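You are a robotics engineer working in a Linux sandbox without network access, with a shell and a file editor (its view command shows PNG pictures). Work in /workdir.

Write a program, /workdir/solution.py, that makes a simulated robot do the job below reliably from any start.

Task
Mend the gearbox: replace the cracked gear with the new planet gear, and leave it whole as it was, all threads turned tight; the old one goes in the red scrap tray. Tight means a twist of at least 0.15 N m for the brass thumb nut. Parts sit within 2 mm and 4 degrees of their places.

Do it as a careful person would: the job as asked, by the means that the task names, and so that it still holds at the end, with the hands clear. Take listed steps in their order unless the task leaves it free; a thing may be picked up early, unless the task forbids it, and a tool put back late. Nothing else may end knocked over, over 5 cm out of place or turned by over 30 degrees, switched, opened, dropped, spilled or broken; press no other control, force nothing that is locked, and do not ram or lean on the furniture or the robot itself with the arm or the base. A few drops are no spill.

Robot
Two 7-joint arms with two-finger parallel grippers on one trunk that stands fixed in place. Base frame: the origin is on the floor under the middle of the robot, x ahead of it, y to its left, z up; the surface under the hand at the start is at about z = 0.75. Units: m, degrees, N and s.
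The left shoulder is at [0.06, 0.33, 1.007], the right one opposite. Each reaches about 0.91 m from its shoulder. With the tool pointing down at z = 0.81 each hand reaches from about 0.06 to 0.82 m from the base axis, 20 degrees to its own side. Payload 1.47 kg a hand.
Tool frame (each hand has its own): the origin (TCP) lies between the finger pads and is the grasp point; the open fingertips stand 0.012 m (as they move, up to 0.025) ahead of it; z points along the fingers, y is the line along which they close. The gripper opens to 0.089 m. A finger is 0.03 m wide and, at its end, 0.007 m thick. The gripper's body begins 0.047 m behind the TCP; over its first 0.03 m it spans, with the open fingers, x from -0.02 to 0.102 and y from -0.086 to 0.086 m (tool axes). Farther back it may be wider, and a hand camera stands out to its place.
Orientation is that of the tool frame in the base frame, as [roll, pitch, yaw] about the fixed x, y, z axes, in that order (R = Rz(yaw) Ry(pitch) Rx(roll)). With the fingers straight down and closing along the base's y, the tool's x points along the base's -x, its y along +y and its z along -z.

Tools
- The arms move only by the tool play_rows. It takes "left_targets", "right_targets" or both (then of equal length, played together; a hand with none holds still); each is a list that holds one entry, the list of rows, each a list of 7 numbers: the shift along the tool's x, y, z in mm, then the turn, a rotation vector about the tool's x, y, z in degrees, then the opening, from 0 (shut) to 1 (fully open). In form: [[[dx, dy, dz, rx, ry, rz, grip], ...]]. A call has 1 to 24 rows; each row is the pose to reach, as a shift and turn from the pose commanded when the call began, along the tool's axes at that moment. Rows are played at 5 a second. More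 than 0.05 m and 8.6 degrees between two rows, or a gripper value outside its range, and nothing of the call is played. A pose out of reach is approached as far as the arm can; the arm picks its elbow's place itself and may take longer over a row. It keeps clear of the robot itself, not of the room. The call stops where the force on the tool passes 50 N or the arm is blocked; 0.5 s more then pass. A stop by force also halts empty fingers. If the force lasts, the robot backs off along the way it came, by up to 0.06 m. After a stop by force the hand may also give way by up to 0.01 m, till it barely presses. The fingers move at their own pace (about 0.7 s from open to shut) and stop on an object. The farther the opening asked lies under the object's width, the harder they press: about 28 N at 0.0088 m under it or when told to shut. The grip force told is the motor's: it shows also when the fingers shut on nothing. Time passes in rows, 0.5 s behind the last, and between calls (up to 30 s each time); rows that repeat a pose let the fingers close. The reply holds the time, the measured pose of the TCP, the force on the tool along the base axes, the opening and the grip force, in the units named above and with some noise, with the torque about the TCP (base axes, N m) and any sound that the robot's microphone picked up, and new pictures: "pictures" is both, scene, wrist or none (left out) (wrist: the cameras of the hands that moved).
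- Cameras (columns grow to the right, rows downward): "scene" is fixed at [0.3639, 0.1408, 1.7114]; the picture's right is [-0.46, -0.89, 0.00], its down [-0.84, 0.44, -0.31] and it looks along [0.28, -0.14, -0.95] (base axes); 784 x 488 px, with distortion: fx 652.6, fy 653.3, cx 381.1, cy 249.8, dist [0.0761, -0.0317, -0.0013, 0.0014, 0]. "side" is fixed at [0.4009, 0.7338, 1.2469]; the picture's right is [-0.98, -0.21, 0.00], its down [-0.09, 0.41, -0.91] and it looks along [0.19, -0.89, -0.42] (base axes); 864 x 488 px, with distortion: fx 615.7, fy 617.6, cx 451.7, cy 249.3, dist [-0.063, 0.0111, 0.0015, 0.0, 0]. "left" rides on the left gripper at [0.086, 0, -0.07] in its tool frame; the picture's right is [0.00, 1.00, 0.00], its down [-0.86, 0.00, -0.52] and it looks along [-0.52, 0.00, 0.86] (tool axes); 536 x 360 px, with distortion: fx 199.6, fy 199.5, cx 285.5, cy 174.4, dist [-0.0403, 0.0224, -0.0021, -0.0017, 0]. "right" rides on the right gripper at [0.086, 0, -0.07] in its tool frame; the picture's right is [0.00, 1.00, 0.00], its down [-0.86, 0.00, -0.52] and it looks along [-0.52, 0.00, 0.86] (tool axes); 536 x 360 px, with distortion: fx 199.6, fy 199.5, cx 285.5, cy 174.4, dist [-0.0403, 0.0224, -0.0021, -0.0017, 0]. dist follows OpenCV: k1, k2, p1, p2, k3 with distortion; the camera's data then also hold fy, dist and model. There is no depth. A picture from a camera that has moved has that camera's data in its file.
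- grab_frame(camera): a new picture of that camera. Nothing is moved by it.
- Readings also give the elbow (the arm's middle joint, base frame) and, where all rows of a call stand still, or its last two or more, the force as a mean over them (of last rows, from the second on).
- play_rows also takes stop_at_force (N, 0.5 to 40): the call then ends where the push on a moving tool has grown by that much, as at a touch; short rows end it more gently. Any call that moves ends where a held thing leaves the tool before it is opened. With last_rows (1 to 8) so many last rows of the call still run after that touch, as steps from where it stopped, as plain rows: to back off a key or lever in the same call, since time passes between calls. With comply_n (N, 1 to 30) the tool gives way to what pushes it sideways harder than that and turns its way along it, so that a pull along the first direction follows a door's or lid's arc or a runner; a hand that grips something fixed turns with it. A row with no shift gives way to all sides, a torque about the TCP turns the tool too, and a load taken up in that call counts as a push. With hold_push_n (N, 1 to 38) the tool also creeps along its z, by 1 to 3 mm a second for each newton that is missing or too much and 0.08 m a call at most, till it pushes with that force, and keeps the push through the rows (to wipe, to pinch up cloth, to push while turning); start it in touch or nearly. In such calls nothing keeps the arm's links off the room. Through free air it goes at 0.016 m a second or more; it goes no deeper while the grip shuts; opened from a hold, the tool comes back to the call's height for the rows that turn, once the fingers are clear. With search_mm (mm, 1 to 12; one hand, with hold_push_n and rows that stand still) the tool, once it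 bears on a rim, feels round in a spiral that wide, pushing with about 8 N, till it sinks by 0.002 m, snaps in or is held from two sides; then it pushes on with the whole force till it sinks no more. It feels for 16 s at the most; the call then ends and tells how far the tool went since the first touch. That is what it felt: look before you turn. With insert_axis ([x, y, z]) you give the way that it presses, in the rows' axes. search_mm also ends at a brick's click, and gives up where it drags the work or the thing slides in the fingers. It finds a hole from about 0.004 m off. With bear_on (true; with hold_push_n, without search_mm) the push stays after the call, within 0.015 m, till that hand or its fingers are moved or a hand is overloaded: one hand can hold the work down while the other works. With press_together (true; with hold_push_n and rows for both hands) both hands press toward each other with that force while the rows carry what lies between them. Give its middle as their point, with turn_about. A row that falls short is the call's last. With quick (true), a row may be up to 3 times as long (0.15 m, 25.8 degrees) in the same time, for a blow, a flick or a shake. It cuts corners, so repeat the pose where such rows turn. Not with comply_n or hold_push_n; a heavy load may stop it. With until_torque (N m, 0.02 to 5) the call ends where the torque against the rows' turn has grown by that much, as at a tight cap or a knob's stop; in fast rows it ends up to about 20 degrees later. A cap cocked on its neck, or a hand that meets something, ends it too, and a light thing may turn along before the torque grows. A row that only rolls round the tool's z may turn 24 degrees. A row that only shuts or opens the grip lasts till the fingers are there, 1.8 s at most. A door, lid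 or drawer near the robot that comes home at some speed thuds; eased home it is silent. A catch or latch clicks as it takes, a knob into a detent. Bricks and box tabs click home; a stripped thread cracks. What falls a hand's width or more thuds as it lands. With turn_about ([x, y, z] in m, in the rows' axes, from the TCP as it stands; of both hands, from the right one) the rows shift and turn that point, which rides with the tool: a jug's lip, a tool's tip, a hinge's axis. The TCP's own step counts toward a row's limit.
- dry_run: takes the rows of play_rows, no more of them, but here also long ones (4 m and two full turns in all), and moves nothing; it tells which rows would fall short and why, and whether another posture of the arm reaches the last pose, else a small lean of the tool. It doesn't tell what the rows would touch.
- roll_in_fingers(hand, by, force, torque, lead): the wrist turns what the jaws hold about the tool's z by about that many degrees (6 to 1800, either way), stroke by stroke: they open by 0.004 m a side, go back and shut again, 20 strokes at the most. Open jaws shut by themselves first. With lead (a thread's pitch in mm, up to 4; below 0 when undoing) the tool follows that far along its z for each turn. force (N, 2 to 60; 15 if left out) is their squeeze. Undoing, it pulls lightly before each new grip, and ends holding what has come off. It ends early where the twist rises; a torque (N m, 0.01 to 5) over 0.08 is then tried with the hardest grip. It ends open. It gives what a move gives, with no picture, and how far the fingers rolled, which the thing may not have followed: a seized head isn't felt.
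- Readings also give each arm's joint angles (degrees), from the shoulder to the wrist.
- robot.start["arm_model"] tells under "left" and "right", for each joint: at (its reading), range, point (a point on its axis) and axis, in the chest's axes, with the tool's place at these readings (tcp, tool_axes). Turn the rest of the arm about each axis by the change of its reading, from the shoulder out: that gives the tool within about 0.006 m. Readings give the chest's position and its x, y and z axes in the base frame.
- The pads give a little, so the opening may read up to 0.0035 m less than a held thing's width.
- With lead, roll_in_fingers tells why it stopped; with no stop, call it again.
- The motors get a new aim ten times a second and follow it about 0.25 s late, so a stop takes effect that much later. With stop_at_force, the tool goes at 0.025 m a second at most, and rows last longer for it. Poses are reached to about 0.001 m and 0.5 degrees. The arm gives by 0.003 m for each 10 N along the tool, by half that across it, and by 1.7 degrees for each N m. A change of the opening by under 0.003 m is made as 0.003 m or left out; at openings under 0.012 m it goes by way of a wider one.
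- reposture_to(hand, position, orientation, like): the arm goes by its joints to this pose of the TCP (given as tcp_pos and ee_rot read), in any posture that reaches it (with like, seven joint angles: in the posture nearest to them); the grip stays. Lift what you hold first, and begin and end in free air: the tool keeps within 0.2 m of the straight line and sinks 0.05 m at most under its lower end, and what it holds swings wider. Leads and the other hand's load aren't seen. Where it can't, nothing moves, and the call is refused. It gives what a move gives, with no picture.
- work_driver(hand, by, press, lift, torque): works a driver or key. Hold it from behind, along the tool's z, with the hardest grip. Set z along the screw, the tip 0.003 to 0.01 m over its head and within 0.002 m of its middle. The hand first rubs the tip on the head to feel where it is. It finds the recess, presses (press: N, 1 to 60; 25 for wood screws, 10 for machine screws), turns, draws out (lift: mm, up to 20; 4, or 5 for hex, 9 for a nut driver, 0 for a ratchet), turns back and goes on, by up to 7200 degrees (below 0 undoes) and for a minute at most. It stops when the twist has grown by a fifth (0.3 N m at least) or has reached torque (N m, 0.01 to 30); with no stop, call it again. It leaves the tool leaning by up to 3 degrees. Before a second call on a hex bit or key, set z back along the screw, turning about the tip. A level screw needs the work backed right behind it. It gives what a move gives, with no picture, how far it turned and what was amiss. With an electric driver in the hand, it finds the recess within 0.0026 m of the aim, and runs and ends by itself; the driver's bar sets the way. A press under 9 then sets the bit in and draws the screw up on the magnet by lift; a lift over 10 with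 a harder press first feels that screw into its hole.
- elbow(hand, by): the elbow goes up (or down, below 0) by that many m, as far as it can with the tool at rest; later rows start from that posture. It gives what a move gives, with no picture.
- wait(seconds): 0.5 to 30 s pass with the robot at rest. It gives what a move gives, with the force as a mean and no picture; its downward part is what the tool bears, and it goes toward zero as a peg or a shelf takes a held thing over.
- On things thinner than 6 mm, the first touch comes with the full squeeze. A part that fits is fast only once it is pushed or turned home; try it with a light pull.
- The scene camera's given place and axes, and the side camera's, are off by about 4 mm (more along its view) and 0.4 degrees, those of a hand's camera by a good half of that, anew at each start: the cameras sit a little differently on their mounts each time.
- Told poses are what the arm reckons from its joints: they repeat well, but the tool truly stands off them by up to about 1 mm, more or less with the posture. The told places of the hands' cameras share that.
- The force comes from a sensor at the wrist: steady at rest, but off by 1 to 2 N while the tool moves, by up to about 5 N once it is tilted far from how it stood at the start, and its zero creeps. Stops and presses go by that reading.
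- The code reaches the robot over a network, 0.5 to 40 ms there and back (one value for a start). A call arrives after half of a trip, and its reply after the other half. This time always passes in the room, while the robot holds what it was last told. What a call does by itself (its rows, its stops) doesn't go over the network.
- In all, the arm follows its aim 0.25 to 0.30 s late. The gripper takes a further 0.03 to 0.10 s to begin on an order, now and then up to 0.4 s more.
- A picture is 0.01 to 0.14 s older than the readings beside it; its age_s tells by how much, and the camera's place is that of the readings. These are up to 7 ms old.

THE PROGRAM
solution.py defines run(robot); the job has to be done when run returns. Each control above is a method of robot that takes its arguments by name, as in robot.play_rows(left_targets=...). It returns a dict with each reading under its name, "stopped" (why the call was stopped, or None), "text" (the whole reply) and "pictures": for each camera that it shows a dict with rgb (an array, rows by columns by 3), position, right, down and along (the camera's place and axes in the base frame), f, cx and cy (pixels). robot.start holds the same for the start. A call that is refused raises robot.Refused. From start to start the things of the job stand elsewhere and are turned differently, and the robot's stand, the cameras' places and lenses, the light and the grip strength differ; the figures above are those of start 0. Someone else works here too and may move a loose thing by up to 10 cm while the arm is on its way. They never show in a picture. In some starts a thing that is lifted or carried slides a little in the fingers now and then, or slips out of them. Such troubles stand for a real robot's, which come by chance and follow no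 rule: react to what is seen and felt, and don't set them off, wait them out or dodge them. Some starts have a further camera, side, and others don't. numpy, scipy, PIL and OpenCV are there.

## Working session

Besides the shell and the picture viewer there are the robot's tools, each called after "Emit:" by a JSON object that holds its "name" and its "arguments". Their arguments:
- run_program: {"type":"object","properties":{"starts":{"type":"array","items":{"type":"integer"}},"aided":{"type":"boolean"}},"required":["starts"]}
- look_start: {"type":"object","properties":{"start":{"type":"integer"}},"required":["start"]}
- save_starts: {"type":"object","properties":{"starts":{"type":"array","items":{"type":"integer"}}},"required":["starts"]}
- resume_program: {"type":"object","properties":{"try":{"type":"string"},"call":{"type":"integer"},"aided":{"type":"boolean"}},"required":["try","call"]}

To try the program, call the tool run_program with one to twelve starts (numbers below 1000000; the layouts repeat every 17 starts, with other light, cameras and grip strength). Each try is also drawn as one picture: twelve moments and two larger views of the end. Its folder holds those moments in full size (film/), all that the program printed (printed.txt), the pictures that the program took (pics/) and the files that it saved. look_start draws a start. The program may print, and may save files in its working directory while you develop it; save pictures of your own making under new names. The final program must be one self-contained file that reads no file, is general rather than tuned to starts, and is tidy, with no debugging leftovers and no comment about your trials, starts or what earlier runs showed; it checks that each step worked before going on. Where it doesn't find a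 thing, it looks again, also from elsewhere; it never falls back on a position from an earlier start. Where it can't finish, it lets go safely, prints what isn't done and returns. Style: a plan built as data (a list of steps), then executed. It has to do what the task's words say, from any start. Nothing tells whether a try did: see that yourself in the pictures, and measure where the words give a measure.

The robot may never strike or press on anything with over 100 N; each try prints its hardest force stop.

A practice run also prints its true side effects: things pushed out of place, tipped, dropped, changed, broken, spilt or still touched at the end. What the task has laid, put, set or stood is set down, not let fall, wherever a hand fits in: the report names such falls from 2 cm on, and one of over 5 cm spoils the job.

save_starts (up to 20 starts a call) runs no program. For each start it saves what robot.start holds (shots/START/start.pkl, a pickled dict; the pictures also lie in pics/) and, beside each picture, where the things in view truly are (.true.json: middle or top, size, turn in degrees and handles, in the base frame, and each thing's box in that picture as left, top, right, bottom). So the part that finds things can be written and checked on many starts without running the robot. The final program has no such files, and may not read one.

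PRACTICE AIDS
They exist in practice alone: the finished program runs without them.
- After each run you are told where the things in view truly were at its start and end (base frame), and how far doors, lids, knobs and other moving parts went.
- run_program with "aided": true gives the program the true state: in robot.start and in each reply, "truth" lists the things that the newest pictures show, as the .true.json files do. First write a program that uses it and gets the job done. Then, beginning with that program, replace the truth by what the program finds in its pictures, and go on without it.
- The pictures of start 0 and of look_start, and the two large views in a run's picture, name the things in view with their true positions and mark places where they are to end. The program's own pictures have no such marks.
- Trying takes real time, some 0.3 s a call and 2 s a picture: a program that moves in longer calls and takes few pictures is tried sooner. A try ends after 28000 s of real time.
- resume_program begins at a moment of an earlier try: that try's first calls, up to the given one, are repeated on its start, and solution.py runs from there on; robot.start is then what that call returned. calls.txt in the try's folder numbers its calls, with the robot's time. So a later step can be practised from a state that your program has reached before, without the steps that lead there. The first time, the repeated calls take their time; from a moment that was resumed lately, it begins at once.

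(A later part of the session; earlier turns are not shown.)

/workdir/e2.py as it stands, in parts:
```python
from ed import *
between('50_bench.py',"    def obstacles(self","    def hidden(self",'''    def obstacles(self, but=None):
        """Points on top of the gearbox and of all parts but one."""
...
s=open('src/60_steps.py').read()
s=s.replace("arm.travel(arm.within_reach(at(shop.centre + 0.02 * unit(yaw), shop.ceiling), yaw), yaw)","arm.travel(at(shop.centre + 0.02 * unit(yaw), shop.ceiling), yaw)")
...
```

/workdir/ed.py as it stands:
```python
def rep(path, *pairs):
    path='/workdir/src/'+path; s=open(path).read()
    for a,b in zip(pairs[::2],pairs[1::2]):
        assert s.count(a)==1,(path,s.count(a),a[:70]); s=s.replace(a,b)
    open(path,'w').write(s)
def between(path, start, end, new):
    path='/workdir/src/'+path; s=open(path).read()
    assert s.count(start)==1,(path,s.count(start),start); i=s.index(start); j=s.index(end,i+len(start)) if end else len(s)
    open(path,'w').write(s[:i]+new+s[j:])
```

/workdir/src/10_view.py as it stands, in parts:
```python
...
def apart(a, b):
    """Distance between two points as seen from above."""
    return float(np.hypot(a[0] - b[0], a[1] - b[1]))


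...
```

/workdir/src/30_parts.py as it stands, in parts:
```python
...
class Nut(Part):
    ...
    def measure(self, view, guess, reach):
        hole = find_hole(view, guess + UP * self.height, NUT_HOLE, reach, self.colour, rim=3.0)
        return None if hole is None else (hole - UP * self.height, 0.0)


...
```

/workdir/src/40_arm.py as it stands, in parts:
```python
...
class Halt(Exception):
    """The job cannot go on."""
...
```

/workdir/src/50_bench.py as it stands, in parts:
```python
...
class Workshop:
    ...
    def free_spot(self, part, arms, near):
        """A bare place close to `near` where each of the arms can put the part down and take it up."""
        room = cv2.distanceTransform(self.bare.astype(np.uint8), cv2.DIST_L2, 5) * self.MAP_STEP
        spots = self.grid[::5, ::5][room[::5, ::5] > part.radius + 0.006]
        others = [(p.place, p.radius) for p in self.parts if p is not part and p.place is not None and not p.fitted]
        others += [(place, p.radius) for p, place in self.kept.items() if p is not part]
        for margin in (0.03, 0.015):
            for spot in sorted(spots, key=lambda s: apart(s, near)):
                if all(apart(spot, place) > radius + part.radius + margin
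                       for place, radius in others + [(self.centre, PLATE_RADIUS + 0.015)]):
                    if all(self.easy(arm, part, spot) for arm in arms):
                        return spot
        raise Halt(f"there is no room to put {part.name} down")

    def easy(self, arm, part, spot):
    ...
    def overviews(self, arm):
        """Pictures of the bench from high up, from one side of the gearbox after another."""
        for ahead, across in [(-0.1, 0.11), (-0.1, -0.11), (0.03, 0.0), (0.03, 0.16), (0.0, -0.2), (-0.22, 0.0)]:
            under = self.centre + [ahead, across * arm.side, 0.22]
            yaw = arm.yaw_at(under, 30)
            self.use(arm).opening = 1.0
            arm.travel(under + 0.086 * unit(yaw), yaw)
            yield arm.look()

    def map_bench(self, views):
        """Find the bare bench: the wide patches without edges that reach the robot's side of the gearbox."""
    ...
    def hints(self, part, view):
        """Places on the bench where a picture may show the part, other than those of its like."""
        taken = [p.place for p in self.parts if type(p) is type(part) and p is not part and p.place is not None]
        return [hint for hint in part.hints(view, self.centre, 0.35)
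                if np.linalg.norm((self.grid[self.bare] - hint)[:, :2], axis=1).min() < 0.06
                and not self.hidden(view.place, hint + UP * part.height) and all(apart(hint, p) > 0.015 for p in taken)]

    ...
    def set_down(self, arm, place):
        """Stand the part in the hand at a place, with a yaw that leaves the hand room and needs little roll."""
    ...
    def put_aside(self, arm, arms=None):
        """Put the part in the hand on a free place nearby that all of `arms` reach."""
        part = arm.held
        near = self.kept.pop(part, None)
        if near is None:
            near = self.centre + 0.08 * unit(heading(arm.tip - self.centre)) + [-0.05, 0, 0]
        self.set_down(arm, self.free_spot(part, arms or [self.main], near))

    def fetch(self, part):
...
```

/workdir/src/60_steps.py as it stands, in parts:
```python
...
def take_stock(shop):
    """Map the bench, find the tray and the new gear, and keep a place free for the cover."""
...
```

```bash
cd /workdir && cat src/60_steps.py src/70_plan.py
```

```text
# ---------------------------------------------------------------- the steps of the job

def tuck_elbows(shop):
    for arm in shop.arms:
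        arm.tuck_elbow()


def find_gearbox(shop):
    """Pick out the blue cover, and choose the arm that is to work on the gearbox."""
    def pictures():
        shop.use(None)
        yield shop.fixed_view()
        for arm in shop.arms:
            yield arm.look()
        for arm in shop.arms:
            point = np.array([0.55, 0.1 * arm.side, BENCH_Z + 0.3])
            shop.use(arm).travel(point, arm.yaw_at(point, 30))
            yield arm.look()

    for view in pictures():
        for place in shop.cover.hints(view, np.array([0.55, 0, BENCH_Z + COVER_TOP - COVER_HEIGHT]), 0.35):
            shop.centre = at(place, BENCH_Z)
            for arm in shop.arms:
                far_side = at(place + 0.025 * unit(heading(place - arm.shoulder)), shop.ceiling)
                if arm.reaches(far_side, arm.yaw_at(place, 30)):
                    shop.main = arm
                    return
    raise Halt("no gearbox is to be seen within reach")


def measure_gearbox(shop):
    """See the nuts from three sides and touch one: that gives the studs' places and the camera's true mount."""
    arm, sightings, ears = shop.use(shop.main), [], 0
    arm.opening, arm.mount, top = 0.6, np.zeros(6), None
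    for swing in (30, 150, 270):
        yaw = arm.yaw_at(shop.centre, swing)
        arm.travel(at(shop.centre + 0.02 * unit(yaw), shop.ceiling), yaw)
        view = arm.look()
        for place in shop.cover.hints(view, shop.centre + UP * (COVER_TOP - COVER_HEIGHT), 0.03, 0.001)[:1]:
            top = at(place, shop.centre[2] + NUT_TOP)
            brass = Nut.colour(view.around(top, np.linspace(0.024, 0.036, 5))[0]).mean(1)
            shop.turn += wrap(ripple(brass, 3)[0] - shop.turn, 120)
            holes = [find_hole(view, stud, NUT_HOLE, 0.007, Nut.colour, rim=3.0) for stud in studs_of(top, shop.turn)]
            sightings += [(view, k, view.project(hole)) for k, hole in enumerate(holes) if hole is not None]
            ears += painted(view.around(at(top, shop.centre[2] + RING_TOP), [0.069, 0.071])[0], GREEN).mean(1)
            shop.centre = at(top, shop.centre[2])
    if len(sightings) < 7:
        raise Again("the nuts did not show clearly")
    _, top, shop.turn, _ = calibrate(sightings, top, shop.turn, 0.005)

    nut = min(studs_of(top, shop.turn), key=lambda stud: apart(stud, arm.shoulder))
    yaw = arm.yaw_at(nut, 30)
    arm.opening = 0.0
    arm.travel(at(nut, shop.ceiling), yaw)
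    arm.lower(nut + UP * 0.008, yaw)
    if not arm.touch(nut - UP * 0.008, yaw):
        raise Again("the nut was not where it seemed")
    top = at(top, arm.lowest)
    arm.rise(shop.ceiling)

    arm.mount, top, shop.turn, miss = calibrate(sightings, top, shop.turn, 0.0003)
    if miss > 2.5:
        raise Again("the pictures of the nuts do not agree")
    shop.centre, shop.ears = top - UP * NUT_TOP, ripple(ears, 2)[0]
    for number, nut in enumerate(shop.nuts):
        nut.place, nut.fitted = shop.stud(number, COVER_TOP), True
    shop.cover.place, shop.cover.turn, shop.cover.fitted = shop.centre + UP * PIN_TOP, shop.turn, True


def take_stock(shop):
    """Map the bench, find the tray and the new gear, and keep a place free for the cover."""
    views, more = [], shop.overviews(shop.main)
    while len(views) < 3 or shop.tray.place is None or shop.new_gear.place is None:
        views.append(next(more, None))
        if views[-1] is None:
            raise Halt("the scrap tray or the new gear is not to be seen")
        shop.map_bench(views)
        for part in (shop.tray, shop.new_gear):
            seen = [(apart(hint, view.place), hint) for view in views for hint in shop.hints(part, view)[:1]]
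            part.place = min(seen, key=lambda s: s[0], default=(0, None))[1]
    for place, radius in [(part.place, part.radius) for part in (shop.tray, shop.new_gear)] + [(shop.centre, 0.075)]:
        shop.clutter = shop.clutter[np.linalg.norm((shop.clutter - place)[:, :2], axis=1) > radius + 0.025]
    shop.kept[shop.cover] = shop.free_spot(shop.cover, [shop.main], shop.centre + [-0.03, 0, 0])


def stroke_ends(arm, stud):
    """The least and the greatest yaw that the wrist allows over a stud."""
    return sorted(arm.yaw_at(stud, swing) for swing in (24, 336))


def on_thread(arm):
    """Pull lightly at the nut in the hand: one that is on its thread does not come along."""
    before = arm.tip[2]
    arm.play([[0, 0, -3, 0, 0, 0]])
    arm.held.fitted = arm.tip[2] - before < 0.0015
    if arm.held.fitted:
        arm.play([[0, 0, 3, 0, 0, 0]])
    return arm.held.fitted


def grip_nut(shop, nut, yaw):
    """Take a nut that is on its stud, with the wrist rolled to `yaw`; if it is in the hand, it is let go first."""
    arm, tip = shop.use(shop.main), nut.place + UP * nut.clearance
    if arm.held:
        arm.held = None
        arm.grip(nut.opening)
        arm.spin(yaw - arm.yaw)
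        arm.move(tip, yaw, 0)
    else:
        arm.opening = nut.opening
        arm.travel(at(tip, shop.ceiling), yaw)
        arm.lower(tip, yaw)
    arm.seize(nut)


def turn_nut(shop, nut, yaw, **stops):
    """Turn the nut in the hand till the hand stands at `yaw`, following the thread."""
    arm = shop.main
    before = arm.yaw
    stopped = arm.spin(yaw - before, rise=THREAD_PITCH * (yaw - before) / 360, **stops)
    height = nut.place[2] + THREAD_PITCH * (arm.yaw - before) / 360
    nut.place = at(nut.place, np.clip(height, shop.centre[2] + COVER_TOP, shop.centre[2] + STUD_TOP))
    return stopped


def take_off_nut(shop, number):
    arm, nut = shop.main, shop.nuts[number]
    first, last = stroke_ends(arm, shop.stud(number, STUD_TOP))
    for _ in range(12):
        if not nut.fitted:
            return
        grip_nut(shop, nut, first)
        turn_nut(shop, nut, last)
        if not on_thread(arm):
            shop.put_aside(arm)
    raise Halt(f"{nut.name} does not come off")


def lift_out(shop, part, tip, yaw):
    """Take a part that sits on the pins, and draw it straight up."""
    arm = shop.use(shop.main)
    arm.opening = 0.28
    arm.travel(at(tip, shop.ceiling), yaw)
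    arm.lower(tip, yaw)
    arm.seize(part)
    part.fitted = False
    if arm.move(at(tip, shop.passing_height(arm)), yaw, 0, step=0.005, stop_at_force=12):
        part.astray = True
        arm.release()
        raise Again(f"{part.name} sticks")


def handy_yaw(arm, point, yaws):
    """Of several yaws, the one that needs the least roll from the wrist's rest."""
    return min((yaw for yaw in yaws if 12 <= arm.swing(point, yaw) <= 348), key=lambda yaw: arm.swing(point, yaw))


def take_off_cover(shop):
    arm, cover = shop.main, shop.cover
    if cover.fitted:
        yaw = handy_yaw(arm, shop.centre, shop.turn + np.array([0, 120, 240]))
        lift_out(shop, cover, cover.place + cover.grip_circle * unit(yaw) + UP * 0.0015, yaw)
        shop.put_aside(arm)


def look_into_gearbox(shop):
    """A picture from straight above the gearbox."""
    arm = shop.use(shop.main)
    yaw = arm.yaw_at(shop.centre, 30)
    arm.opening = 0.6
    arm.travel(at(shop.centre + 0.06 * unit(yaw), shop.ceiling), yaw)
    return arm.look()


def find_cracked_gear(shop):
    """The cracked gear is the one planet that has not the colour of the new one; the others show how the teeth mesh."""
    view, old, new = look_into_gearbox(shop), shop.old_gear, shop.new_gear
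    seats = [shop.stud(k, PLATE_TOP) for k in range(3)]
    orange = [painted(view.around(seat + UP * TEETH_HEIGHT, [0.012, 0.014])[0], ORANGE).mean() for seat in seats]
    gap, *sound = np.argsort(orange)
    if not orange[gap] < 0.25 < orange[sound[0]]:
        raise Again("it is not clear which gear is the cracked one")
    shop.gap, old.place, old.fitted = int(gap), seats[gap], True
    one, other = (new.teeth(view, seats[k]) - shop.turn - 120 * k for k in sound)
    new.mesh = one + wrap(other - one, new.PITCH) / 2


def gear_yaw(shop, gear):
    """The yaw with which a gear goes on or off its pin; the gear learns how it must sit in the fingers for that."""
    arm, seat, outward = shop.main, shop.stud(shop.gap, PLATE_TOP), shop.turn + 120 * shop.gap
    yaw = handy_yaw(arm, seat, [outward, outward + 180])
    gear.set_back, gear.swing = abs(gear.set_back) * (1 if yaw == outward else -1), arm.swing(seat, yaw)
    return yaw


def in_tray(shop):
    """Look whether the cracked gear lies in the tray."""
    return shop.tray.holds(shop.locate(shop.tray), shop.old_gear)


def scrap_cracked_gear(shop):
    arm, gear, tray = shop.main, shop.old_gear, shop.tray
    if in_tray(shop) and not gear.fitted:
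        return
    if gear.fitted:
        yaw = gear_yaw(shop, gear)
        lift_out(shop, gear, gear.place - gear.set_back * unit(yaw) + UP * (TEETH_HEIGHT + 0.002), yaw)
        if shop.best_grip(arm, tray, 0) is None:
            shop.put_aside(arm, shop.arms)
    if not arm.held:
        gear.swing = 35.0
        shop.locate(gear)
        grips = (shop.best_grip(arm, gear, lean) for lean in LEANS for arm in shop.arms if shop.best_grip(arm, tray, lean))
        grip = next(filter(None, grips), None)
        if grip is None:
            shop.fetch(gear)
            shop.put_aside(shop.main, shop.arms)
            raise Again("no hand reached both the cracked gear and the tray")
        shop.take(gear, grip)
        arm = grip.arm
    _, _, tip, yaw, lean = shop.best_grip(arm, tray, round(arm.lean / 5) * 5)
    arm.travel(at(tip, shop.passing_height(arm)), yaw, lean)
    found = tray.measure(arm.glance(), tray.place, 0.02)
    if found is None:
        raise Again("the tray is not where it was")
    tray.place, tray.turn = found
    shop.set_down(arm, tray.place + UP * TRAY_FLOOR)
    if not in_tray(shop):
        raise Again("the cracked gear is not to be seen in the tray")


def present(shop, place, yaw):
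    """Bring the part in the main hand over a place, just above the studs, and see how it lies in the fingers."""
    arm, part = shop.main, shop.main.held
    arm.travel(at(arm.tip_for(place, yaw), shop.passing_height(arm)), yaw)
    found = part.measure_held(arm.glance(), *arm.grasp())
    if found is None:
        part.astray = True
        raise Again(f"{part.name} does not lie right in the fingers")
    arm.note_grasp(*found)


def feel_for_hole(arm, radius):
    arm.play([np.zeros(6)] * 4, hold_push_n=4, search_mm=radius)


def fit_new_gear(shop):
    arm, gear, seat = shop.main, shop.new_gear, shop.stud(shop.gap, PLATE_TOP)
    if gear.fitted:
        return
    yaw = gear_yaw(shop, gear)
    shop.fetch(gear)
    present(shop, seat, yaw)
    yaw += wrap(gear.mesh - arm.lag, gear.PITCH)
    aim = arm.tip_for(seat, yaw)
    arm.move(at(aim, arm.tip[2]), yaw, 0)
    arm.lower(aim + UP * (PIN_TOP - PLATE_TOP + 0.004), yaw)
    arm.touch(aim - UP * 0.003, yaw)
    if arm.tip[2] - aim[2] > TEETH_HEIGHT + 0.004:
        feel_for_hole(arm, 2)
        arm.touch(at(arm.tip, aim[2] - 0.003), yaw)
    for nudge in (3, -3, 6, -6, 9, -9):
        if arm.tip[2] - aim[2] > 0.002:
            arm.move(arm.tip + UP * 0.002)
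            arm.move(arm.tip_for(at(seat, arm.grasp()[0][2]), yaw + nudge), yaw + nudge, 0)
            arm.touch(at(arm.tip, aim[2] - 0.003), yaw + nudge)
    if arm.tip[2] - aim[2] > 0.002:
        raise Again("the new gear does not go down on its pin")
    arm.release()
    gear.place, gear.fitted = seat, arm.touch(arm.tip - UP * 0.006, arm.yaw) and arm.lowest < seat[2] + TEETH_HEIGHT + 0.002
    gear.astray = not gear.fitted
    arm.rise(shop.ceiling)
    if gear.astray:
        raise Again("the new gear does not sit on the plate")


def fit_cover(shop):
    arm, cover, seat = shop.main, shop.cover, shop.centre + UP * PIN_TOP
    if cover.fitted:
        return
    yaw = handy_yaw(arm, seat, shop.turn + np.array([0, 120, 240]))
    cover.swing = arm.swing(seat, yaw)
    shop.fetch(cover)
    present(shop, seat, yaw)
    yaw += wrap(shop.turn - yaw - arm.lag, 120)
    aim = arm.tip_for(seat, yaw)
    arm.move(at(aim, arm.tip[2] - 0.002), yaw, 0)
    arm.touch(aim - UP * 0.003, yaw)
    if arm.tip[2] - aim[2] > 0.002:
        feel_for_hole(arm, 3)
        arm.touch(at(arm.tip, aim[2] - 0.003), yaw)
    if arm.tip[2] - aim[2] > 0.002:
        raise Again("the cover does not go down on the studs")
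    arm.release()
    arm.rise(shop.centre[2] + STUD_TOP + 0.015)
    top = shop.centre + UP * COVER_TOP
    arm.opening = 0.0
    arm.move(at(top, arm.tip[2]), yaw, 0)
    cover.fitted = arm.touch(top - UP * 0.005, yaw, force=4) and arm.lowest < top[2] + 0.002
    cover.place, cover.turn, cover.astray = seat, shop.turn, not cover.fitted
    arm.rise(shop.ceiling)
    if cover.astray:
        raise Again("the cover does not sit on the pins")


def start_nut(shop, nut, stud):
    """Set the nut in the hand on its stud and turn it till it has caught the thread."""
    arm = shop.main
    last, first = stroke_ends(arm, stud)
    for searching in (False, True, True):
        present(shop, stud, first)
        aim = arm.tip_for(stud, first)
        arm.move(aim + UP * 0.003, first, 0)
        if arm.touch(aim - UP * 0.005, first, force=2):
            if searching:
                feel_for_hole(arm, 3)
            arm.play([[0, 0, 1, 0, 0, 0]])
            nut.place = stud
            turn_nut(shop, nut, last, until_torque=0.1)
            if on_thread(arm):
                return
    raise Again(f"{nut.name} did not catch its thread")


def twist_home(arm):
    """Tighten in small steps. Returns the greatest twist felt, which stays small if the nut is not yet down."""
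    most = 0.0
    for count in range(16):
        arm.spin(-4, step=2)
        twist = arm.read("torque")[2]
        if twist > TWIST or (most > 0.17 and twist < most - 0.02) or (count > 9 and most < 0.05):
            return max(most, twist)
        most = max(most, twist)
    return most


def screw_on_nut(shop, number):
    arm, nut, stud = shop.main, shop.nuts[number], shop.stud(number, STUD_TOP)
    last, first = stroke_ends(arm, stud)
    if not nut.fitted:
        nut.swing = arm.swing(stud, first)
        shop.fetch(nut)
        start_nut(shop, nut, stud)
    for _ in range(12):
        grip_nut(shop, nut, first)
        if turn_nut(shop, nut, last, until_torque=0.1):
            if arm.yaw - last < 70:
                grip_nut(shop, nut, first)
            if twist_home(arm) > 0.165:
                break
    else:
        raise Halt(f"{nut.name} does not get tight")
    if nut.place[2] > shop.centre[2] + COVER_TOP + 0.0015:
        take_off_nut(shop, number)
        raise Again(f"{nut.name} jammed before it was down")
    arm.held = None
    arm.grip(nut.opening)
    arm.rise(shop.ceiling)


def stand_back(shop):
    shop.use(None)

# ---------------------------------------------------------------- the plan

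def make_plan():
    """The job as a list of steps: what it does, the function that does it, and that function's arguments."""
    return [
        ("tuck the elbows in", tuck_elbows),
        ("find the gearbox", find_gearbox),
        ("measure the gearbox", measure_gearbox),
        ("find the tray, the new gear and room to work", take_stock),
        *[(f"take off nut {k + 1}", take_off_nut, k) for k in range(3)],
        ("take off the cover", take_off_cover),
        ("find the cracked gear", find_cracked_gear),
        ("put the cracked gear in the tray", scrap_cracked_gear),
        ("fit the new gear", fit_new_gear),
        ("put the cover back", fit_cover),
        *[(f"screw on nut {k + 1} and tighten it", screw_on_nut, k) for k in range(3)],
        ("stand back", stand_back),
    ]


def clear_hands(shop):
    """Bring both hands up out of the work, empty: what they hold is put down on the bench."""
    for arm in shop.arms:
        if arm.held and arm.held.fitted:
            arm.release()
        if shop.centre is not None and arm.tip[2] < shop.ceiling - 0.003:
            arm.rise(shop.ceiling, stop_at_force=15)
        if arm.held:
            shop.put_aside(arm, [arm, shop.main])


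def attempt(shop, step, arguments):
    """Do one step, with fresh attempts after a mishap."""
    for _ in range(4):
        try:
            clear_hands(shop)
            return step(shop, *arguments)
        except Again as mishap:
            reason = mishap
            print(f"trying again: {mishap}")
    raise Halt(reason)


def run(robot):
    shop, plan = Workshop(robot), make_plan()
    for done, (_, step, *arguments) in enumerate(plan):
        try:
            attempt(shop, step, arguments)
        except (Halt, robot.Refused) as reason:
            print(f"stopped: {reason}; not done: {', '.join(name for name, *_ in plan[done:])}")
            return
    print("the gearbox is mended")
```

```bash
cd /workdir && cat src/90_dev.py build.py summ.py ed.py dev.py tools.py t_room.py inject.py x_data.py surveys.py; ls runs
```

```text
# ======== development harness (not part of the final program)
import pickle as _pk, base64 as _b64, traceback as _tb, time as _time, io as _io
_LOG = open('log.txt', 'w', buffering=1)
def _r(v):
    if isinstance(v, np.ndarray): return np.array2string(v * (1000 if v.shape == (3,) else 1), precision=1, suppress_small=True, max_line_width=300, threshold=12)
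    if isinstance(v, (float, np.floating)): return f'{v:.4g}'
    if isinstance(v, (list, tuple)): return '(' + ','.join(_r(x) for x in v[:6]) + ')'
    if isinstance(v, (Part, Arm)): return v.name.replace('the ', '')
    if isinstance(v, View): return f"pic{v.picture.get('_n')}"
    if isinstance(v, Workshop) or callable(v): return ''
    return str(v)[:80]
class _Proxy:
    def __init__(s, robot): s._robot, s.n, s.start, s.Refused, s.truth, s.t, s.elb = robot, 0, robot.start, robot.Refused, {}, 0, 0
    def __getattr__(s, name):
        def call(**k):
            o = getattr(s._robot, name)(**k); s.n += 1; s.t = o.get('time', s.t)
            h = k.get('hand') or ('left' if 'left_targets' in k else 'right')
            line = f"    #{s.n} t{s.t:.0f} {name[:4]} "
            if h + '_tcp_pos' in o:
                rows = k.get(h + '_targets', [[[]]])[0]
                line += f"{h[0]} n{len(rows)} {np.round(rows[-1], 1).tolist()} -> {np.round(np.array(o[h + '_tcp_pos']) * 1000, 1).tolist()} {o[h + '_ee_rot']} F{o[h + '_force']} T{o[h + '_torque'][2]} w{o[h + '_gripper_width'] * 1000:.1f} j7 {o[h + '_joint angles'][6]} ey {o[h + '_elbow'][1]}"
                s.elb = min(s.elb, o['right_elbow'][1])
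            line += ' ' + ' '.join(f'{a}={b}' for a, b in k.items() if a not in ('left_targets', 'right_targets', 'position', 'orientation', 'like', 'hand'))
            extra = ' | '.join(l for l in o['text'].split('\n') if l and not l.startswith(('left_', 'right_', 'chest', 'time', 'left j', 'right j', 'truth', 'picture', 'Picture')))
            _LOG.write(line + (' || ' + extra[:330] if extra else '') + '\n')
            for c, P in (o.get('pictures') or {}).items():
                P['_n'] = s.n
                _pk.dump({'pic': {**P, 'rgb': cv2.imencode('.png', P['rgb'])[1]}, 'last': {a: b for a, b in o.items() if a not in ('pictures', 'arm_model')}}, open(f'p{s.n}.pkl', 'wb'))
                if o.get('truth'): _LOG.write('      truth ' + '; '.join(f"{t['name'][:7]} {[round(1000 * x) for x in t['centre']]} {t['yaw']:.0f}/{t['tilt']:.0f}" for t in o['truth'] if 'centre' in t and t['name'].split()[-1] in ('gear', 'nut', 'cover', 'tray')) + '\n')
            return o
        return call
def _trace(owner, name):
    f = owner[name] if isinstance(owner, dict) else owner.__dict__[name]
    def g(*a, **k):
        t = _time.process_time()
        try: out = f(*a, **k)
        except Exception as e:
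            _LOG.write(f"  {name}({','.join(_r(x) for x in a)}) !! {e!r}\n"); raise
        _LOG.write(f"  {name}({','.join(_r(x) for x in a)}) = {_r(out)} [{_time.process_time() - t:.1f}s]\n")
        return out
    owner.__setitem__(name, g) if isinstance(owner, dict) else setattr(owner, name, g)
for _o, _names in [(globals(), TRACE_FUNCS), (Workshop, TRACE_SHOP)] + [(c, 'measure measure_held hints teeth') for c in (Part, Nut, Gear, Cover, Tray)]:
    for _n in _names.split():
        if _n in (_o if isinstance(_o, dict) else _o.__dict__): _trace(_o, _n)
def _dump(shop):
    ids = {id(x): ('part', i) for i, x in enumerate(shop.parts)}; ids.update({id(x): ('arm', i) for i, x in enumerate(shop.arms)})
    def enc(v):
        if id(v) in ids: return {'@': ids[id(v)]}
        if isinstance(v, dict): return {'D': [(enc(a), enc(b)) for a, b in v.items()]}
        if isinstance(v, list): return [enc(x) for x in v]
        return v
    keep = lambda o: {k: enc(v) for k, v in vars(o).items() if k not in ('robot', 'readings', 'grid') and not isinstance(v, View)}
    return [keep(o) for o in (shop, *shop.arms, *shop.parts)]
def _restore(shop, state):
    objs = [shop, *shop.arms, *shop.parts]; T = {'part': list(shop.parts), 'arm': list(shop.arms)}
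    def dec(v):
        if isinstance(v, dict): return T[v['@'][0]][v['@'][1]] if '@' in v else {dec(a): dec(b) for a, b in v['D']}
        return [dec(x) for x in v] if isinstance(v, list) else v
    for o, d in zip(objs, state): vars(o).update({k: dec(v) for k, v in d.items()})
    t = np.arange(-160, 161) * 0.002
    shop.grid = shop.centre + np.stack([*np.meshgrid(t, t), np.zeros((321, 321))], -1)
_attempt, _run, _make_plan, _step = attempt, run, make_plan, [0]
def make_plan(): return _make_plan()[FIRST:LAST]
def attempt(shop, step, arguments):
    import zlib
    i = FIRST + _step[0]; _step[0] += 1
    if STATE and i == FIRST: _restore(shop, _pk.loads(zlib.decompress(_b64.b64decode(STATE))))
    _LOG.write(f'STEP {i} {step.__name__}{arguments} after call {shop.robot.n} t{shop.robot.t:.0f}\n')
    open(f'state{i}.txt', 'w').write(_b64.b64encode(zlib.compress(_pk.dumps(_dump(shop)))).decode())
    return _attempt(shop, globals().get('dev_' + step.__name__, step), arguments)
_print = print
def print(*a): _LOG.write('PRINT ' + ' '.join(map(str, a)) + '\n'); _print(' '.join(map(str, a))[:110])
def run(robot):
    p = _Proxy(robot); p.n = CALL0
    try: _run(p)
    except Exception: _LOG.write(_tb.format_exc()); _print(_tb.format_exc()[-300:])
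    _print(f't={p.t:.0f} calls={p.n} right elbow min {p.elb}')
#!/usr/bin/env python3
"""build.py final | build.py dev [last=N] [from=runs/X:step] [extra=file]"""
import sys,glob,re
src=''.join(open(f).read() for f in sorted(glob.glob('/workdir/src/[0-8]*.py')))
if sys.argv[1]=='dev':
    o=dict(a.split('=') for a in sys.argv[2:]); first,state,call=0,None,0
    if 'from' in o:
        d,first=o['from'].split(':'); first=int(first); state=open(f'{d}/state{first}.txt').read()
        call=int(re.search(rf'STEP {first} .* after call (\d+)',open(d+'/log.txt').read()).group(1)); print('resume',d,'call',call)
    src+=f"\nFIRST,LAST,CALL0,STATE={first},{o.get('last')},{call},{state!r}\n"
    src+="TRACE_FUNCS='calibrate on_thread look_into_gearbox present twist_home'\nTRACE_SHOP='free_spot look_closely locate take set_down'\n"
    if 'extra' in o: src+=open(o['extra']).read()
    src+=open('/workdir/src/90_dev.py').read()
compile(src,'solution.py','exec'); open('/workdir/solution.py','w').write(src); print(len(src.splitlines()),'lines')
#!/usr/bin/env python3
import sys,glob,re
for d in sorted(glob.glob(f'runs/{sys.argv[1]}_start*'),key=lambda d:int(d.split('start')[1])):
    L=open(d+'/log.txt').read().split('\n'); step=''; ev=[]
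    for l in L:
        if l.startswith('STEP'): step=l.split()[1]
        elif l.startswith('PRINT'): ev.append(f'[{step}] '+l[6:].split('; not done')[0])
        elif 'leant' in l or 'blocked' in l or 'out of reach' in l: ev.append(f'[{step}] {l.split()[0]} '+l.split('||')[1][:70])
        elif l.startswith('Traceback'): ev.append(f'[{step}] CRASH '+L[-2])
    tw=re.findall(r'twist_home.* = (\S+)','\n'.join(L)); srch=len(re.findall('search_mm=','\n'.join(L)))
    print(d[5:],'twist',[round(float(t),2) for t in tw],'searches',srch,'|',' '.join(ev))
def rep(path, *pairs):
    path='/workdir/src/'+path; s=open(path).read()
    for a,b in zip(pairs[::2],pairs[1::2]):
        assert s.count(a)==1,(path,s.count(a),a[:70]); s=s.replace(a,b)
    open(path,'w').write(s)
def between(path, start, end, new):
    path='/workdir/src/'+path; s=open(path).read()
    assert s.count(start)==1,(path,s.count(start),start); i=s.index(start); j=s.index(end,i+len(start)) if end else len(s)
    open(path,'w').write(s[:i]+new+s[j:])
import glob,pickle,json,sys
exec(''.join(open(f).read() for f in sorted(glob.glob('/workdir/src/[0-8]*.py'))))
from tools import *
def load(p): return pickle.load(open(p,'rb'))
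def bgr(a): return np.ascontiguousarray(np.clip(a,0,255).astype(np.uint8)[...,::-1])
def truth(d,name): return [t for t in d['last']['truth'] if t['name']==name]
S8=[1,2,4,6,8,9,10,13,14,15,16,17]
import cv2, numpy as np
def crop(path, box, s, out):
    im=cv2.imread(path); l,t,r,b=box
    cv2.imwrite(out, cv2.resize(im[t:b,l:r],None,fx=s,fy=s,interpolation=cv2.INTER_CUBIC))
def sheet(paths,out,s=1.5,cols=2,box=None,labels=True):
    ims=[]
    for p in paths:
        im=cv2.imread(p) if isinstance(p,str) else p
        if box: l,t,r,b=box; im=im[t:b,l:r]
        im=cv2.resize(im,None,fx=s,fy=s,interpolation=cv2.INTER_CUBIC)
        if labels and isinstance(p,str): cv2.putText(im,p.split('/')[-1][:-4],(4,16),0,0.5,(0,255,255),1)
        ims.append(im)
    H=max(i.shape[0] for i in ims); W=max(i.shape[1] for i in ims)
    ims=[cv2.copyMakeBorder(i,0,H-i.shape[0],0,W-i.shape[1],0) for i in ims]
    while len(ims)%cols: ims.append(ims[0]*0)
    cv2.imwrite(out,np.vstack([np.hstack(ims[i:i+cols]) for i in range(0,len(ims),cols)]))
def pic(run,n):
    import pickle
    d=pickle.load(open(f'/workdir/runs/{run}/p{n}.pkl','rb')); P=d['pic']; P['rgb']=cv2.imdecode(P['rgb'],1); return P,d['last']
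def state(run,k):
    import pickle,zlib,base64
    return pickle.loads(zlib.decompress(base64.b64decode(open(f'/workdir/runs/{run}/state{k}.txt').read())))
from dev import *
import re
r=sys.argv[1]
class R: start={}
def mk(run,k):
    P,l=pic(run,sorted(int(f.split('/p')[-1][:-4]) for f in glob.glob(f'runs/{run}/p*.pkl'))[1]); R.start=l
    shop=Workshop(R); src=open('src/90_dev.py').read(); i=src.index('def _restore'); exec(src[i:src.index('_attempt, _run')],globals()); _restore(shop,state(run,k)); return shop
if __name__=='__main__':
    shop=mk(r,3); L=open(f'runs/{r}/log.txt').read(); L=L[L.index('STEP 3'):]
    ns=re.findall(r'#(\d+) .*pictures=wrist',L.split('STEP 4')[0]); views=[View(pic(r,n)[0],shop.main.mount) for n in ns]
    shop.map_bench(views); print(ns,shop.main.name)
    im=bgr(views[0].plan(shop.centre,.32,.002).rgb); b=im.copy(); b[shop.bare]=(0,200,0)
    for p in shop.clutter: cv2.circle(b,tuple(((p-shop.grid[0,0])[:2]/.002).astype(int).tolist()),1,(0,0,255),-1)
    sheet([im,b],'v/a.png',s=1.5)
# ---- dev only: lets go of a carried part on purpose, to practise the recovery
_rng = np.random.default_rng(0)
_DROP = {'at': None}
_play = Arm.play
def _play_inject(self, rows, **options):
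    if self.held and not self.held.fitted and _DROP['at'] is not None and np.any(np.array(rows) != 0) and 'hold_push_n' not in options:
        cost = len(rows) * (2 if 'stop_at_force' in options and np.linalg.norm(rows[0][:3]) > 6 else 1) + 2
        if _DROP['at'] < cost:
            k = min(int(_DROP['at'] * (len(rows) + 2) / cost), len(rows)); _DROP['at'] = None
            rows = (list(rows) + [rows[-1]] * 3)[:min(k + 2, 24)]; g = (self.span + 0.005) / self.STROKE
            r = self.robot.play_rows(**{f"{self.name}_targets": [[[*map(float, row), 0.0 if i < k else g] for i, row in enumerate(rows)]]})
            _LOG.write(f'INJECTED drop of {self.held.name} at {_r(self.tip)} row {k}\n')
            self.readings.update(r); self.follow(1.0); self.opening = 0.0
            return _play(self, [[0, 0, -25, 0, 0, 0]] if self.tip[2] < .86 else [np.zeros(6)]) and _play(self, [np.zeros(6)])
        _DROP['at'] -= cost
    return _play(self, rows, **options)
Arm.play = _play_inject
# ---- dev only: lets go of a carried part on purpose, to practise the recovery
_rng = np.random.default_rng(0)
_DROP = {'at': None}
_play = Arm.play
def _play_inject(self, rows, **options):
    if self.held and not self.held.fitted and _DROP['at'] is not None and np.any(np.array(rows) != 0) and 'hold_push_n' not in options:
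        cost = len(rows) * (2 if 'stop_at_force' in options and np.linalg.norm(rows[0][:3]) > 6 else 1) + 2
        if _DROP['at'] < cost:
            k = min(int(_DROP['at'] * (len(rows) + 2) / cost), len(rows)); _DROP['at'] = None
            rows = (list(rows) + [rows[-1]] * 3)[:min(k + 2, 24)]; g = (self.span + 0.005) / self.STROKE
            r = self.robot.play_rows(**{f"{self.name}_targets": [[[*map(float, row), 0.0 if i < k else g] for i, row in enumerate(rows)]]})
            _LOG.write(f'INJECTED drop of {self.held.name} at {_r(self.tip)} row {k}\n')
            self.readings.update(r); self.follow(1.0); self.opening = 0.0
            return _play(self, [[0, 0, -25, 0, 0, 0]] if self.tip[2] < .86 else [np.zeros(6)]) and _play(self, [np.zeros(6)])
        _DROP['at'] -= cost
    return _play(self, rows, **options)
Arm.play = _play_inject
def _truth_of(shop, part, view):
    T = shop.main.readings['truth']
    key = {'Nut': 'brass', 'Cover': 'gearbox cover'}.get(type(part).__name__) or ('cracked' if part.cracked else 'planet')
    known = [p.place for p in shop.parts if p is not part and type(p) is type(part) and p.place is not None and key == 'brass']
    if key == 'planet': known = [shop.stud(k, 0) for k in range(3) if k != shop.gap]
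    T = [t for t in T if t['name'].startswith(key) and 'centre' in t and all(apart(t['centre'], k) > 0.006 for k in known)]
    return T[0] if T else None
def _survey(shop, part):
    arm = shop.main; arm.opening = 1.0
    arm.rise(shop.ceiling); look_into_gearbox(shop); t = _truth_of(shop, part, None)
    if t is None:
        for v in shop.overviews(arm):
            t = _truth_of(shop, part, None)
            if t: break
    if t is None: return _LOG.write(f'LOST {part.name}\n')
    c, ns = np.array(t['centre']), []; arm.opening = 1.0
    swings = (30, 120, 210, 300) if arm.swing(arm.tip, arm.yaw) < 180 else (300, 210, 120, 30)
    for swing in swings:
        yaw = arm.yaw_at(c, swing); arm.travel(at(c - 0.015 * unit(yaw), shop.ceiling + 0.01), yaw); ns.append(arm.look().picture['_n'])
    part.place, part.astray, part.info = c - UP * part.height / 2, False, t
    _LOG.write(f"SURVEY {part.name} | {ns} | {t['centre']} | {t['yaw']} | {t['tilt']} | {shop.cover.fitted}\n")
def _dropping(shop, part, lo, hi, f, *a):
    _DROP['at'] = _rng.uniform(lo, hi)
    try: f(*a)
    except Again as e: _LOG.write(f'{e}\n')
    _DROP['at'] = None
    if shop.main.held: shop.put_aside(shop.main)
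    else: _survey(shop, part)
def dev_take_off_nut(shop, k):
    global _rng
    _rng = np.random.default_rng(int(abs(shop.centre[0]) * 1e8) + k)
    _dropping(shop, shop.nuts[k], 0, 8, take_off_nut, shop, k)
def dev_scrap_cracked_gear(shop):
    for n in shop.nuts:
        if apart(n.place, shop.centre) < 0.06: _survey(shop, n)
    g = shop.old_gear; yaw = gear_yaw(shop, g)
    lift_out(shop, g, g.place - g.set_back * unit(yaw) + UP * (TEETH_HEIGHT + 0.002), yaw)
    _dropping(shop, g, 0, 4, shop.put_aside, shop.main)
def dev_fit_new_gear(shop):
    g = shop.new_gear; yaw = gear_yaw(shop, g); shop.fetch(g); arm = shop.main
    seat = shop.stud(shop.gap, PLATE_TOP); p = seat + _rng.uniform(0, .07) * unit(heading(arm.tip - seat))
    arm.travel(at(p, shop.passing_height(arm)), yaw)
    _dropping(shop, g, 0, 1, arm.move, at(seat, arm.tip[2]))
def dev_fit_cover(shop):
    g = shop.cover; shop.fetch(g); arm = shop.main
    seat = shop.centre; p = seat + _rng.uniform(0, .11) * unit(heading(g.place - seat)); yaw = arm.yaw
    arm.travel(at(arm.tip_for(p, yaw), shop.passing_height(arm)), yaw)
    _dropping(shop, g, 0, 1, arm.move, at(arm.tip_for(seat, yaw), arm.tip[2]))
from dev import *
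import re,glob,os
def surveys(pat='01[3-9]'):
    out=[]
    for r in sorted(glob.glob(f'runs/{pat}_start*')):
        if not os.path.exists(r+'/state4.txt'): continue
        L=open(r+'/log.txt').read(); r=r[5:]
        for m in re.finditer(r'SURVEY the (.*)',L):
            name,ns,c,yaw,tilt,cov=m.group(1).split(' | '); st=state(r,4)
            inj=re.findall(r'INJECTED drop of .* at \[(.*?)\]',L[:m.start()])
            out.append(dict(run=r,name=name,ns=eval(ns),c=np.array(eval(c)),yaw=float(yaw),tilt=float(tilt),cover=cov=='True',mount=st[1]['mount'],centre=st[0]['centre'],turn=st[0]['turn'],inj=np.array(inj[-1].split(),float)/1000))
    return out
if __name__=='__main__':
    ims=[]
    for i,s in enumerate(surveys()):
        print(i,s['run'][4:],s['name'],f"from r{apart(s['inj'],s['centre'])*1000:.0f} z{s['inj'][2]:.3f} -> r{apart(s['c'],s['centre'])*1000:.0f} z{s['c'][2]} tilt {s['tilt']:.0f}")
        if s['tilt']>3:
            for n in s['ns'][::2]:
                P,l=pic(s['run'],n); v=View(P,s['mount']); u,w=v.project(s['c']).round().astype(int); h=75 if 'cover' in s['name'] else 36
                im=cv2.copyMakeBorder(bgr(P['rgb']),99,99,99,99,0)[w+99-h:w+99+h,u+99-h:u+99+h]; im=cv2.resize(im,(200,200),interpolation=cv2.INTER_CUBIC)
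                cv2.putText(im,str(i),(4,16),0,0.5,(0,255,255),1); ims.append(im)
    sheet(ims,'v/a.png',s=1,cols=6)
002_start0
003_start0
004_start0
005_start0
006_start0
007_start0
008_start1
008_start10
008_start13
008_start14
008_start15
008_start16
008_start17
008_start2
008_start4
008_start6
008_start8
008_start9
009_start1
009_start12
009_start7
010_start7
011_start1
012_start0
012_start1
012_start12
012_start7
013_start0
013_start1
013_start10
013_start11
013_start13
013_start14
013_start16
013_start3
013_start5
013_start6
013_start7
013_start9
```

```bash
cd /workdir && python3 t_room.py 013_start13 && grep -n "STEP\|PRINT\|free_spot" runs/013_start13/log.txt | cut -c1-200
```

```text
['24', '26', '28'] left
1:STEP 0 tuck_elbows[] after call 0 t0
4:STEP 1 find_gearbox[] after call 2 t4
10:STEP 2 measure_gearbox[] after call 5 t6
35:STEP 3 take_stock[] after call 21 t31
58:  free_spot(,cover,(left),[556.  -20.6 752.6]) !! Halt('there is no room to put the cover down')
59:PRINT stopped: there is no room to put the cover down; not done: find the tray, the new gear and room to work, take off nut 1, take off nut 2, take off nut 3, take off the cover, find the cracked g
```

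View /workdir/v/a.png

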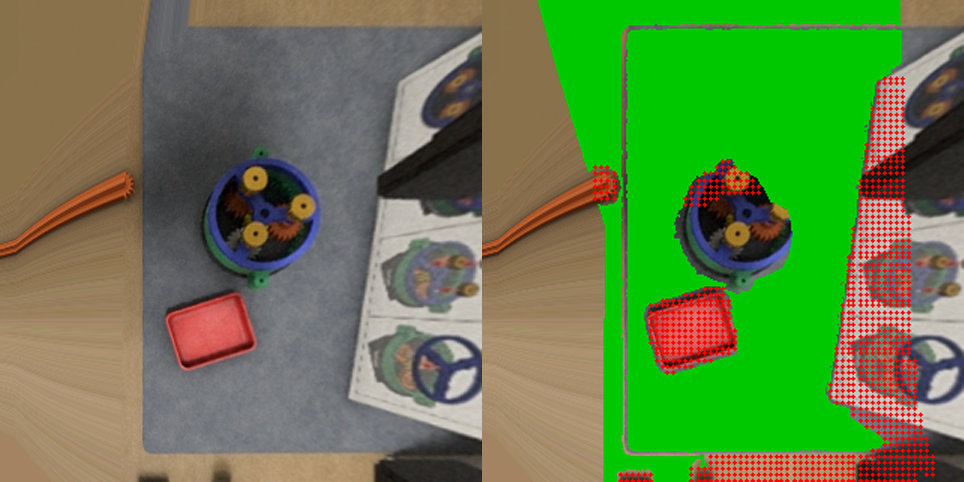

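```bash
cd /workdir && cat > e.py <<'EOF'
from ed import *
between('60_steps.py','def take_stock(shop):','def stroke_ends','''def take_stock(shop):
    """Map the bench, find the tray and the new gear, and keep a place free for the cover."""
    views, wanted = [], (shop.tray, shop.new_gear)
    for view in shop.overviews(shop.main):
        views.append(view)
        shop.map_bench(views)
        for part in wanted:
            seen = [(apart(hint, view.place), hint) for view in views for hint in shop.hints(part, view)[:1]]
            part.place = min(seen, key=lambda s: s[0], default=(0, None))[1]
        if len(views) > 3 and all(part.place is not None for part in wanted):
            for place, radius in [(part.place, part.radius) for part in wanted] + [(shop.centre, 0.075)]:
                shop.clutter = shop.clutter[np.linalg.norm((shop.clutter - place)[:, :2], axis=1) > radius + 0.025]
            spot = shop.free_spot(shop.cover, [shop.main], shop.centre + [-0.03, 0, 0])
            if spot is not None:
                shop.kept[shop.cover] = spot
                return
    raise Halt("the scrap tray, the new gear or room for the cover is not to be seen")


''')
rep('50_bench.py','''        raise Halt(f"there is no room to put {part.name} down")
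''','''        return None
''','''where each of the arms can put the part down and take it up."""''','''where each of the arms can put the part down and take it up, or None."""''',
'[(-0.1, 0.11), (-0.1, -0.11), (0.03, 0.0), (0.03, 0.16), (0.0, -0.2), (-0.22, 0.0)]','[(0.03, 0.0), (-0.1, -0.11), (-0.22, 0.0), (-0.1, 0.11), (0.03, 0.16), (0.0, -0.2)]',
'''        self.set_down(arm, self.free_spot(part, arms or [self.main], near))
''','''        spot = self.free_spot(part, arms or [self.main], near)
        if spot is None:
            raise Halt(f"there is no room to put {part.name} down")
        self.set_down(arm, spot)
''')
EOF
python3 e.py && ./build.py dev
```

```text
1380 lines
```

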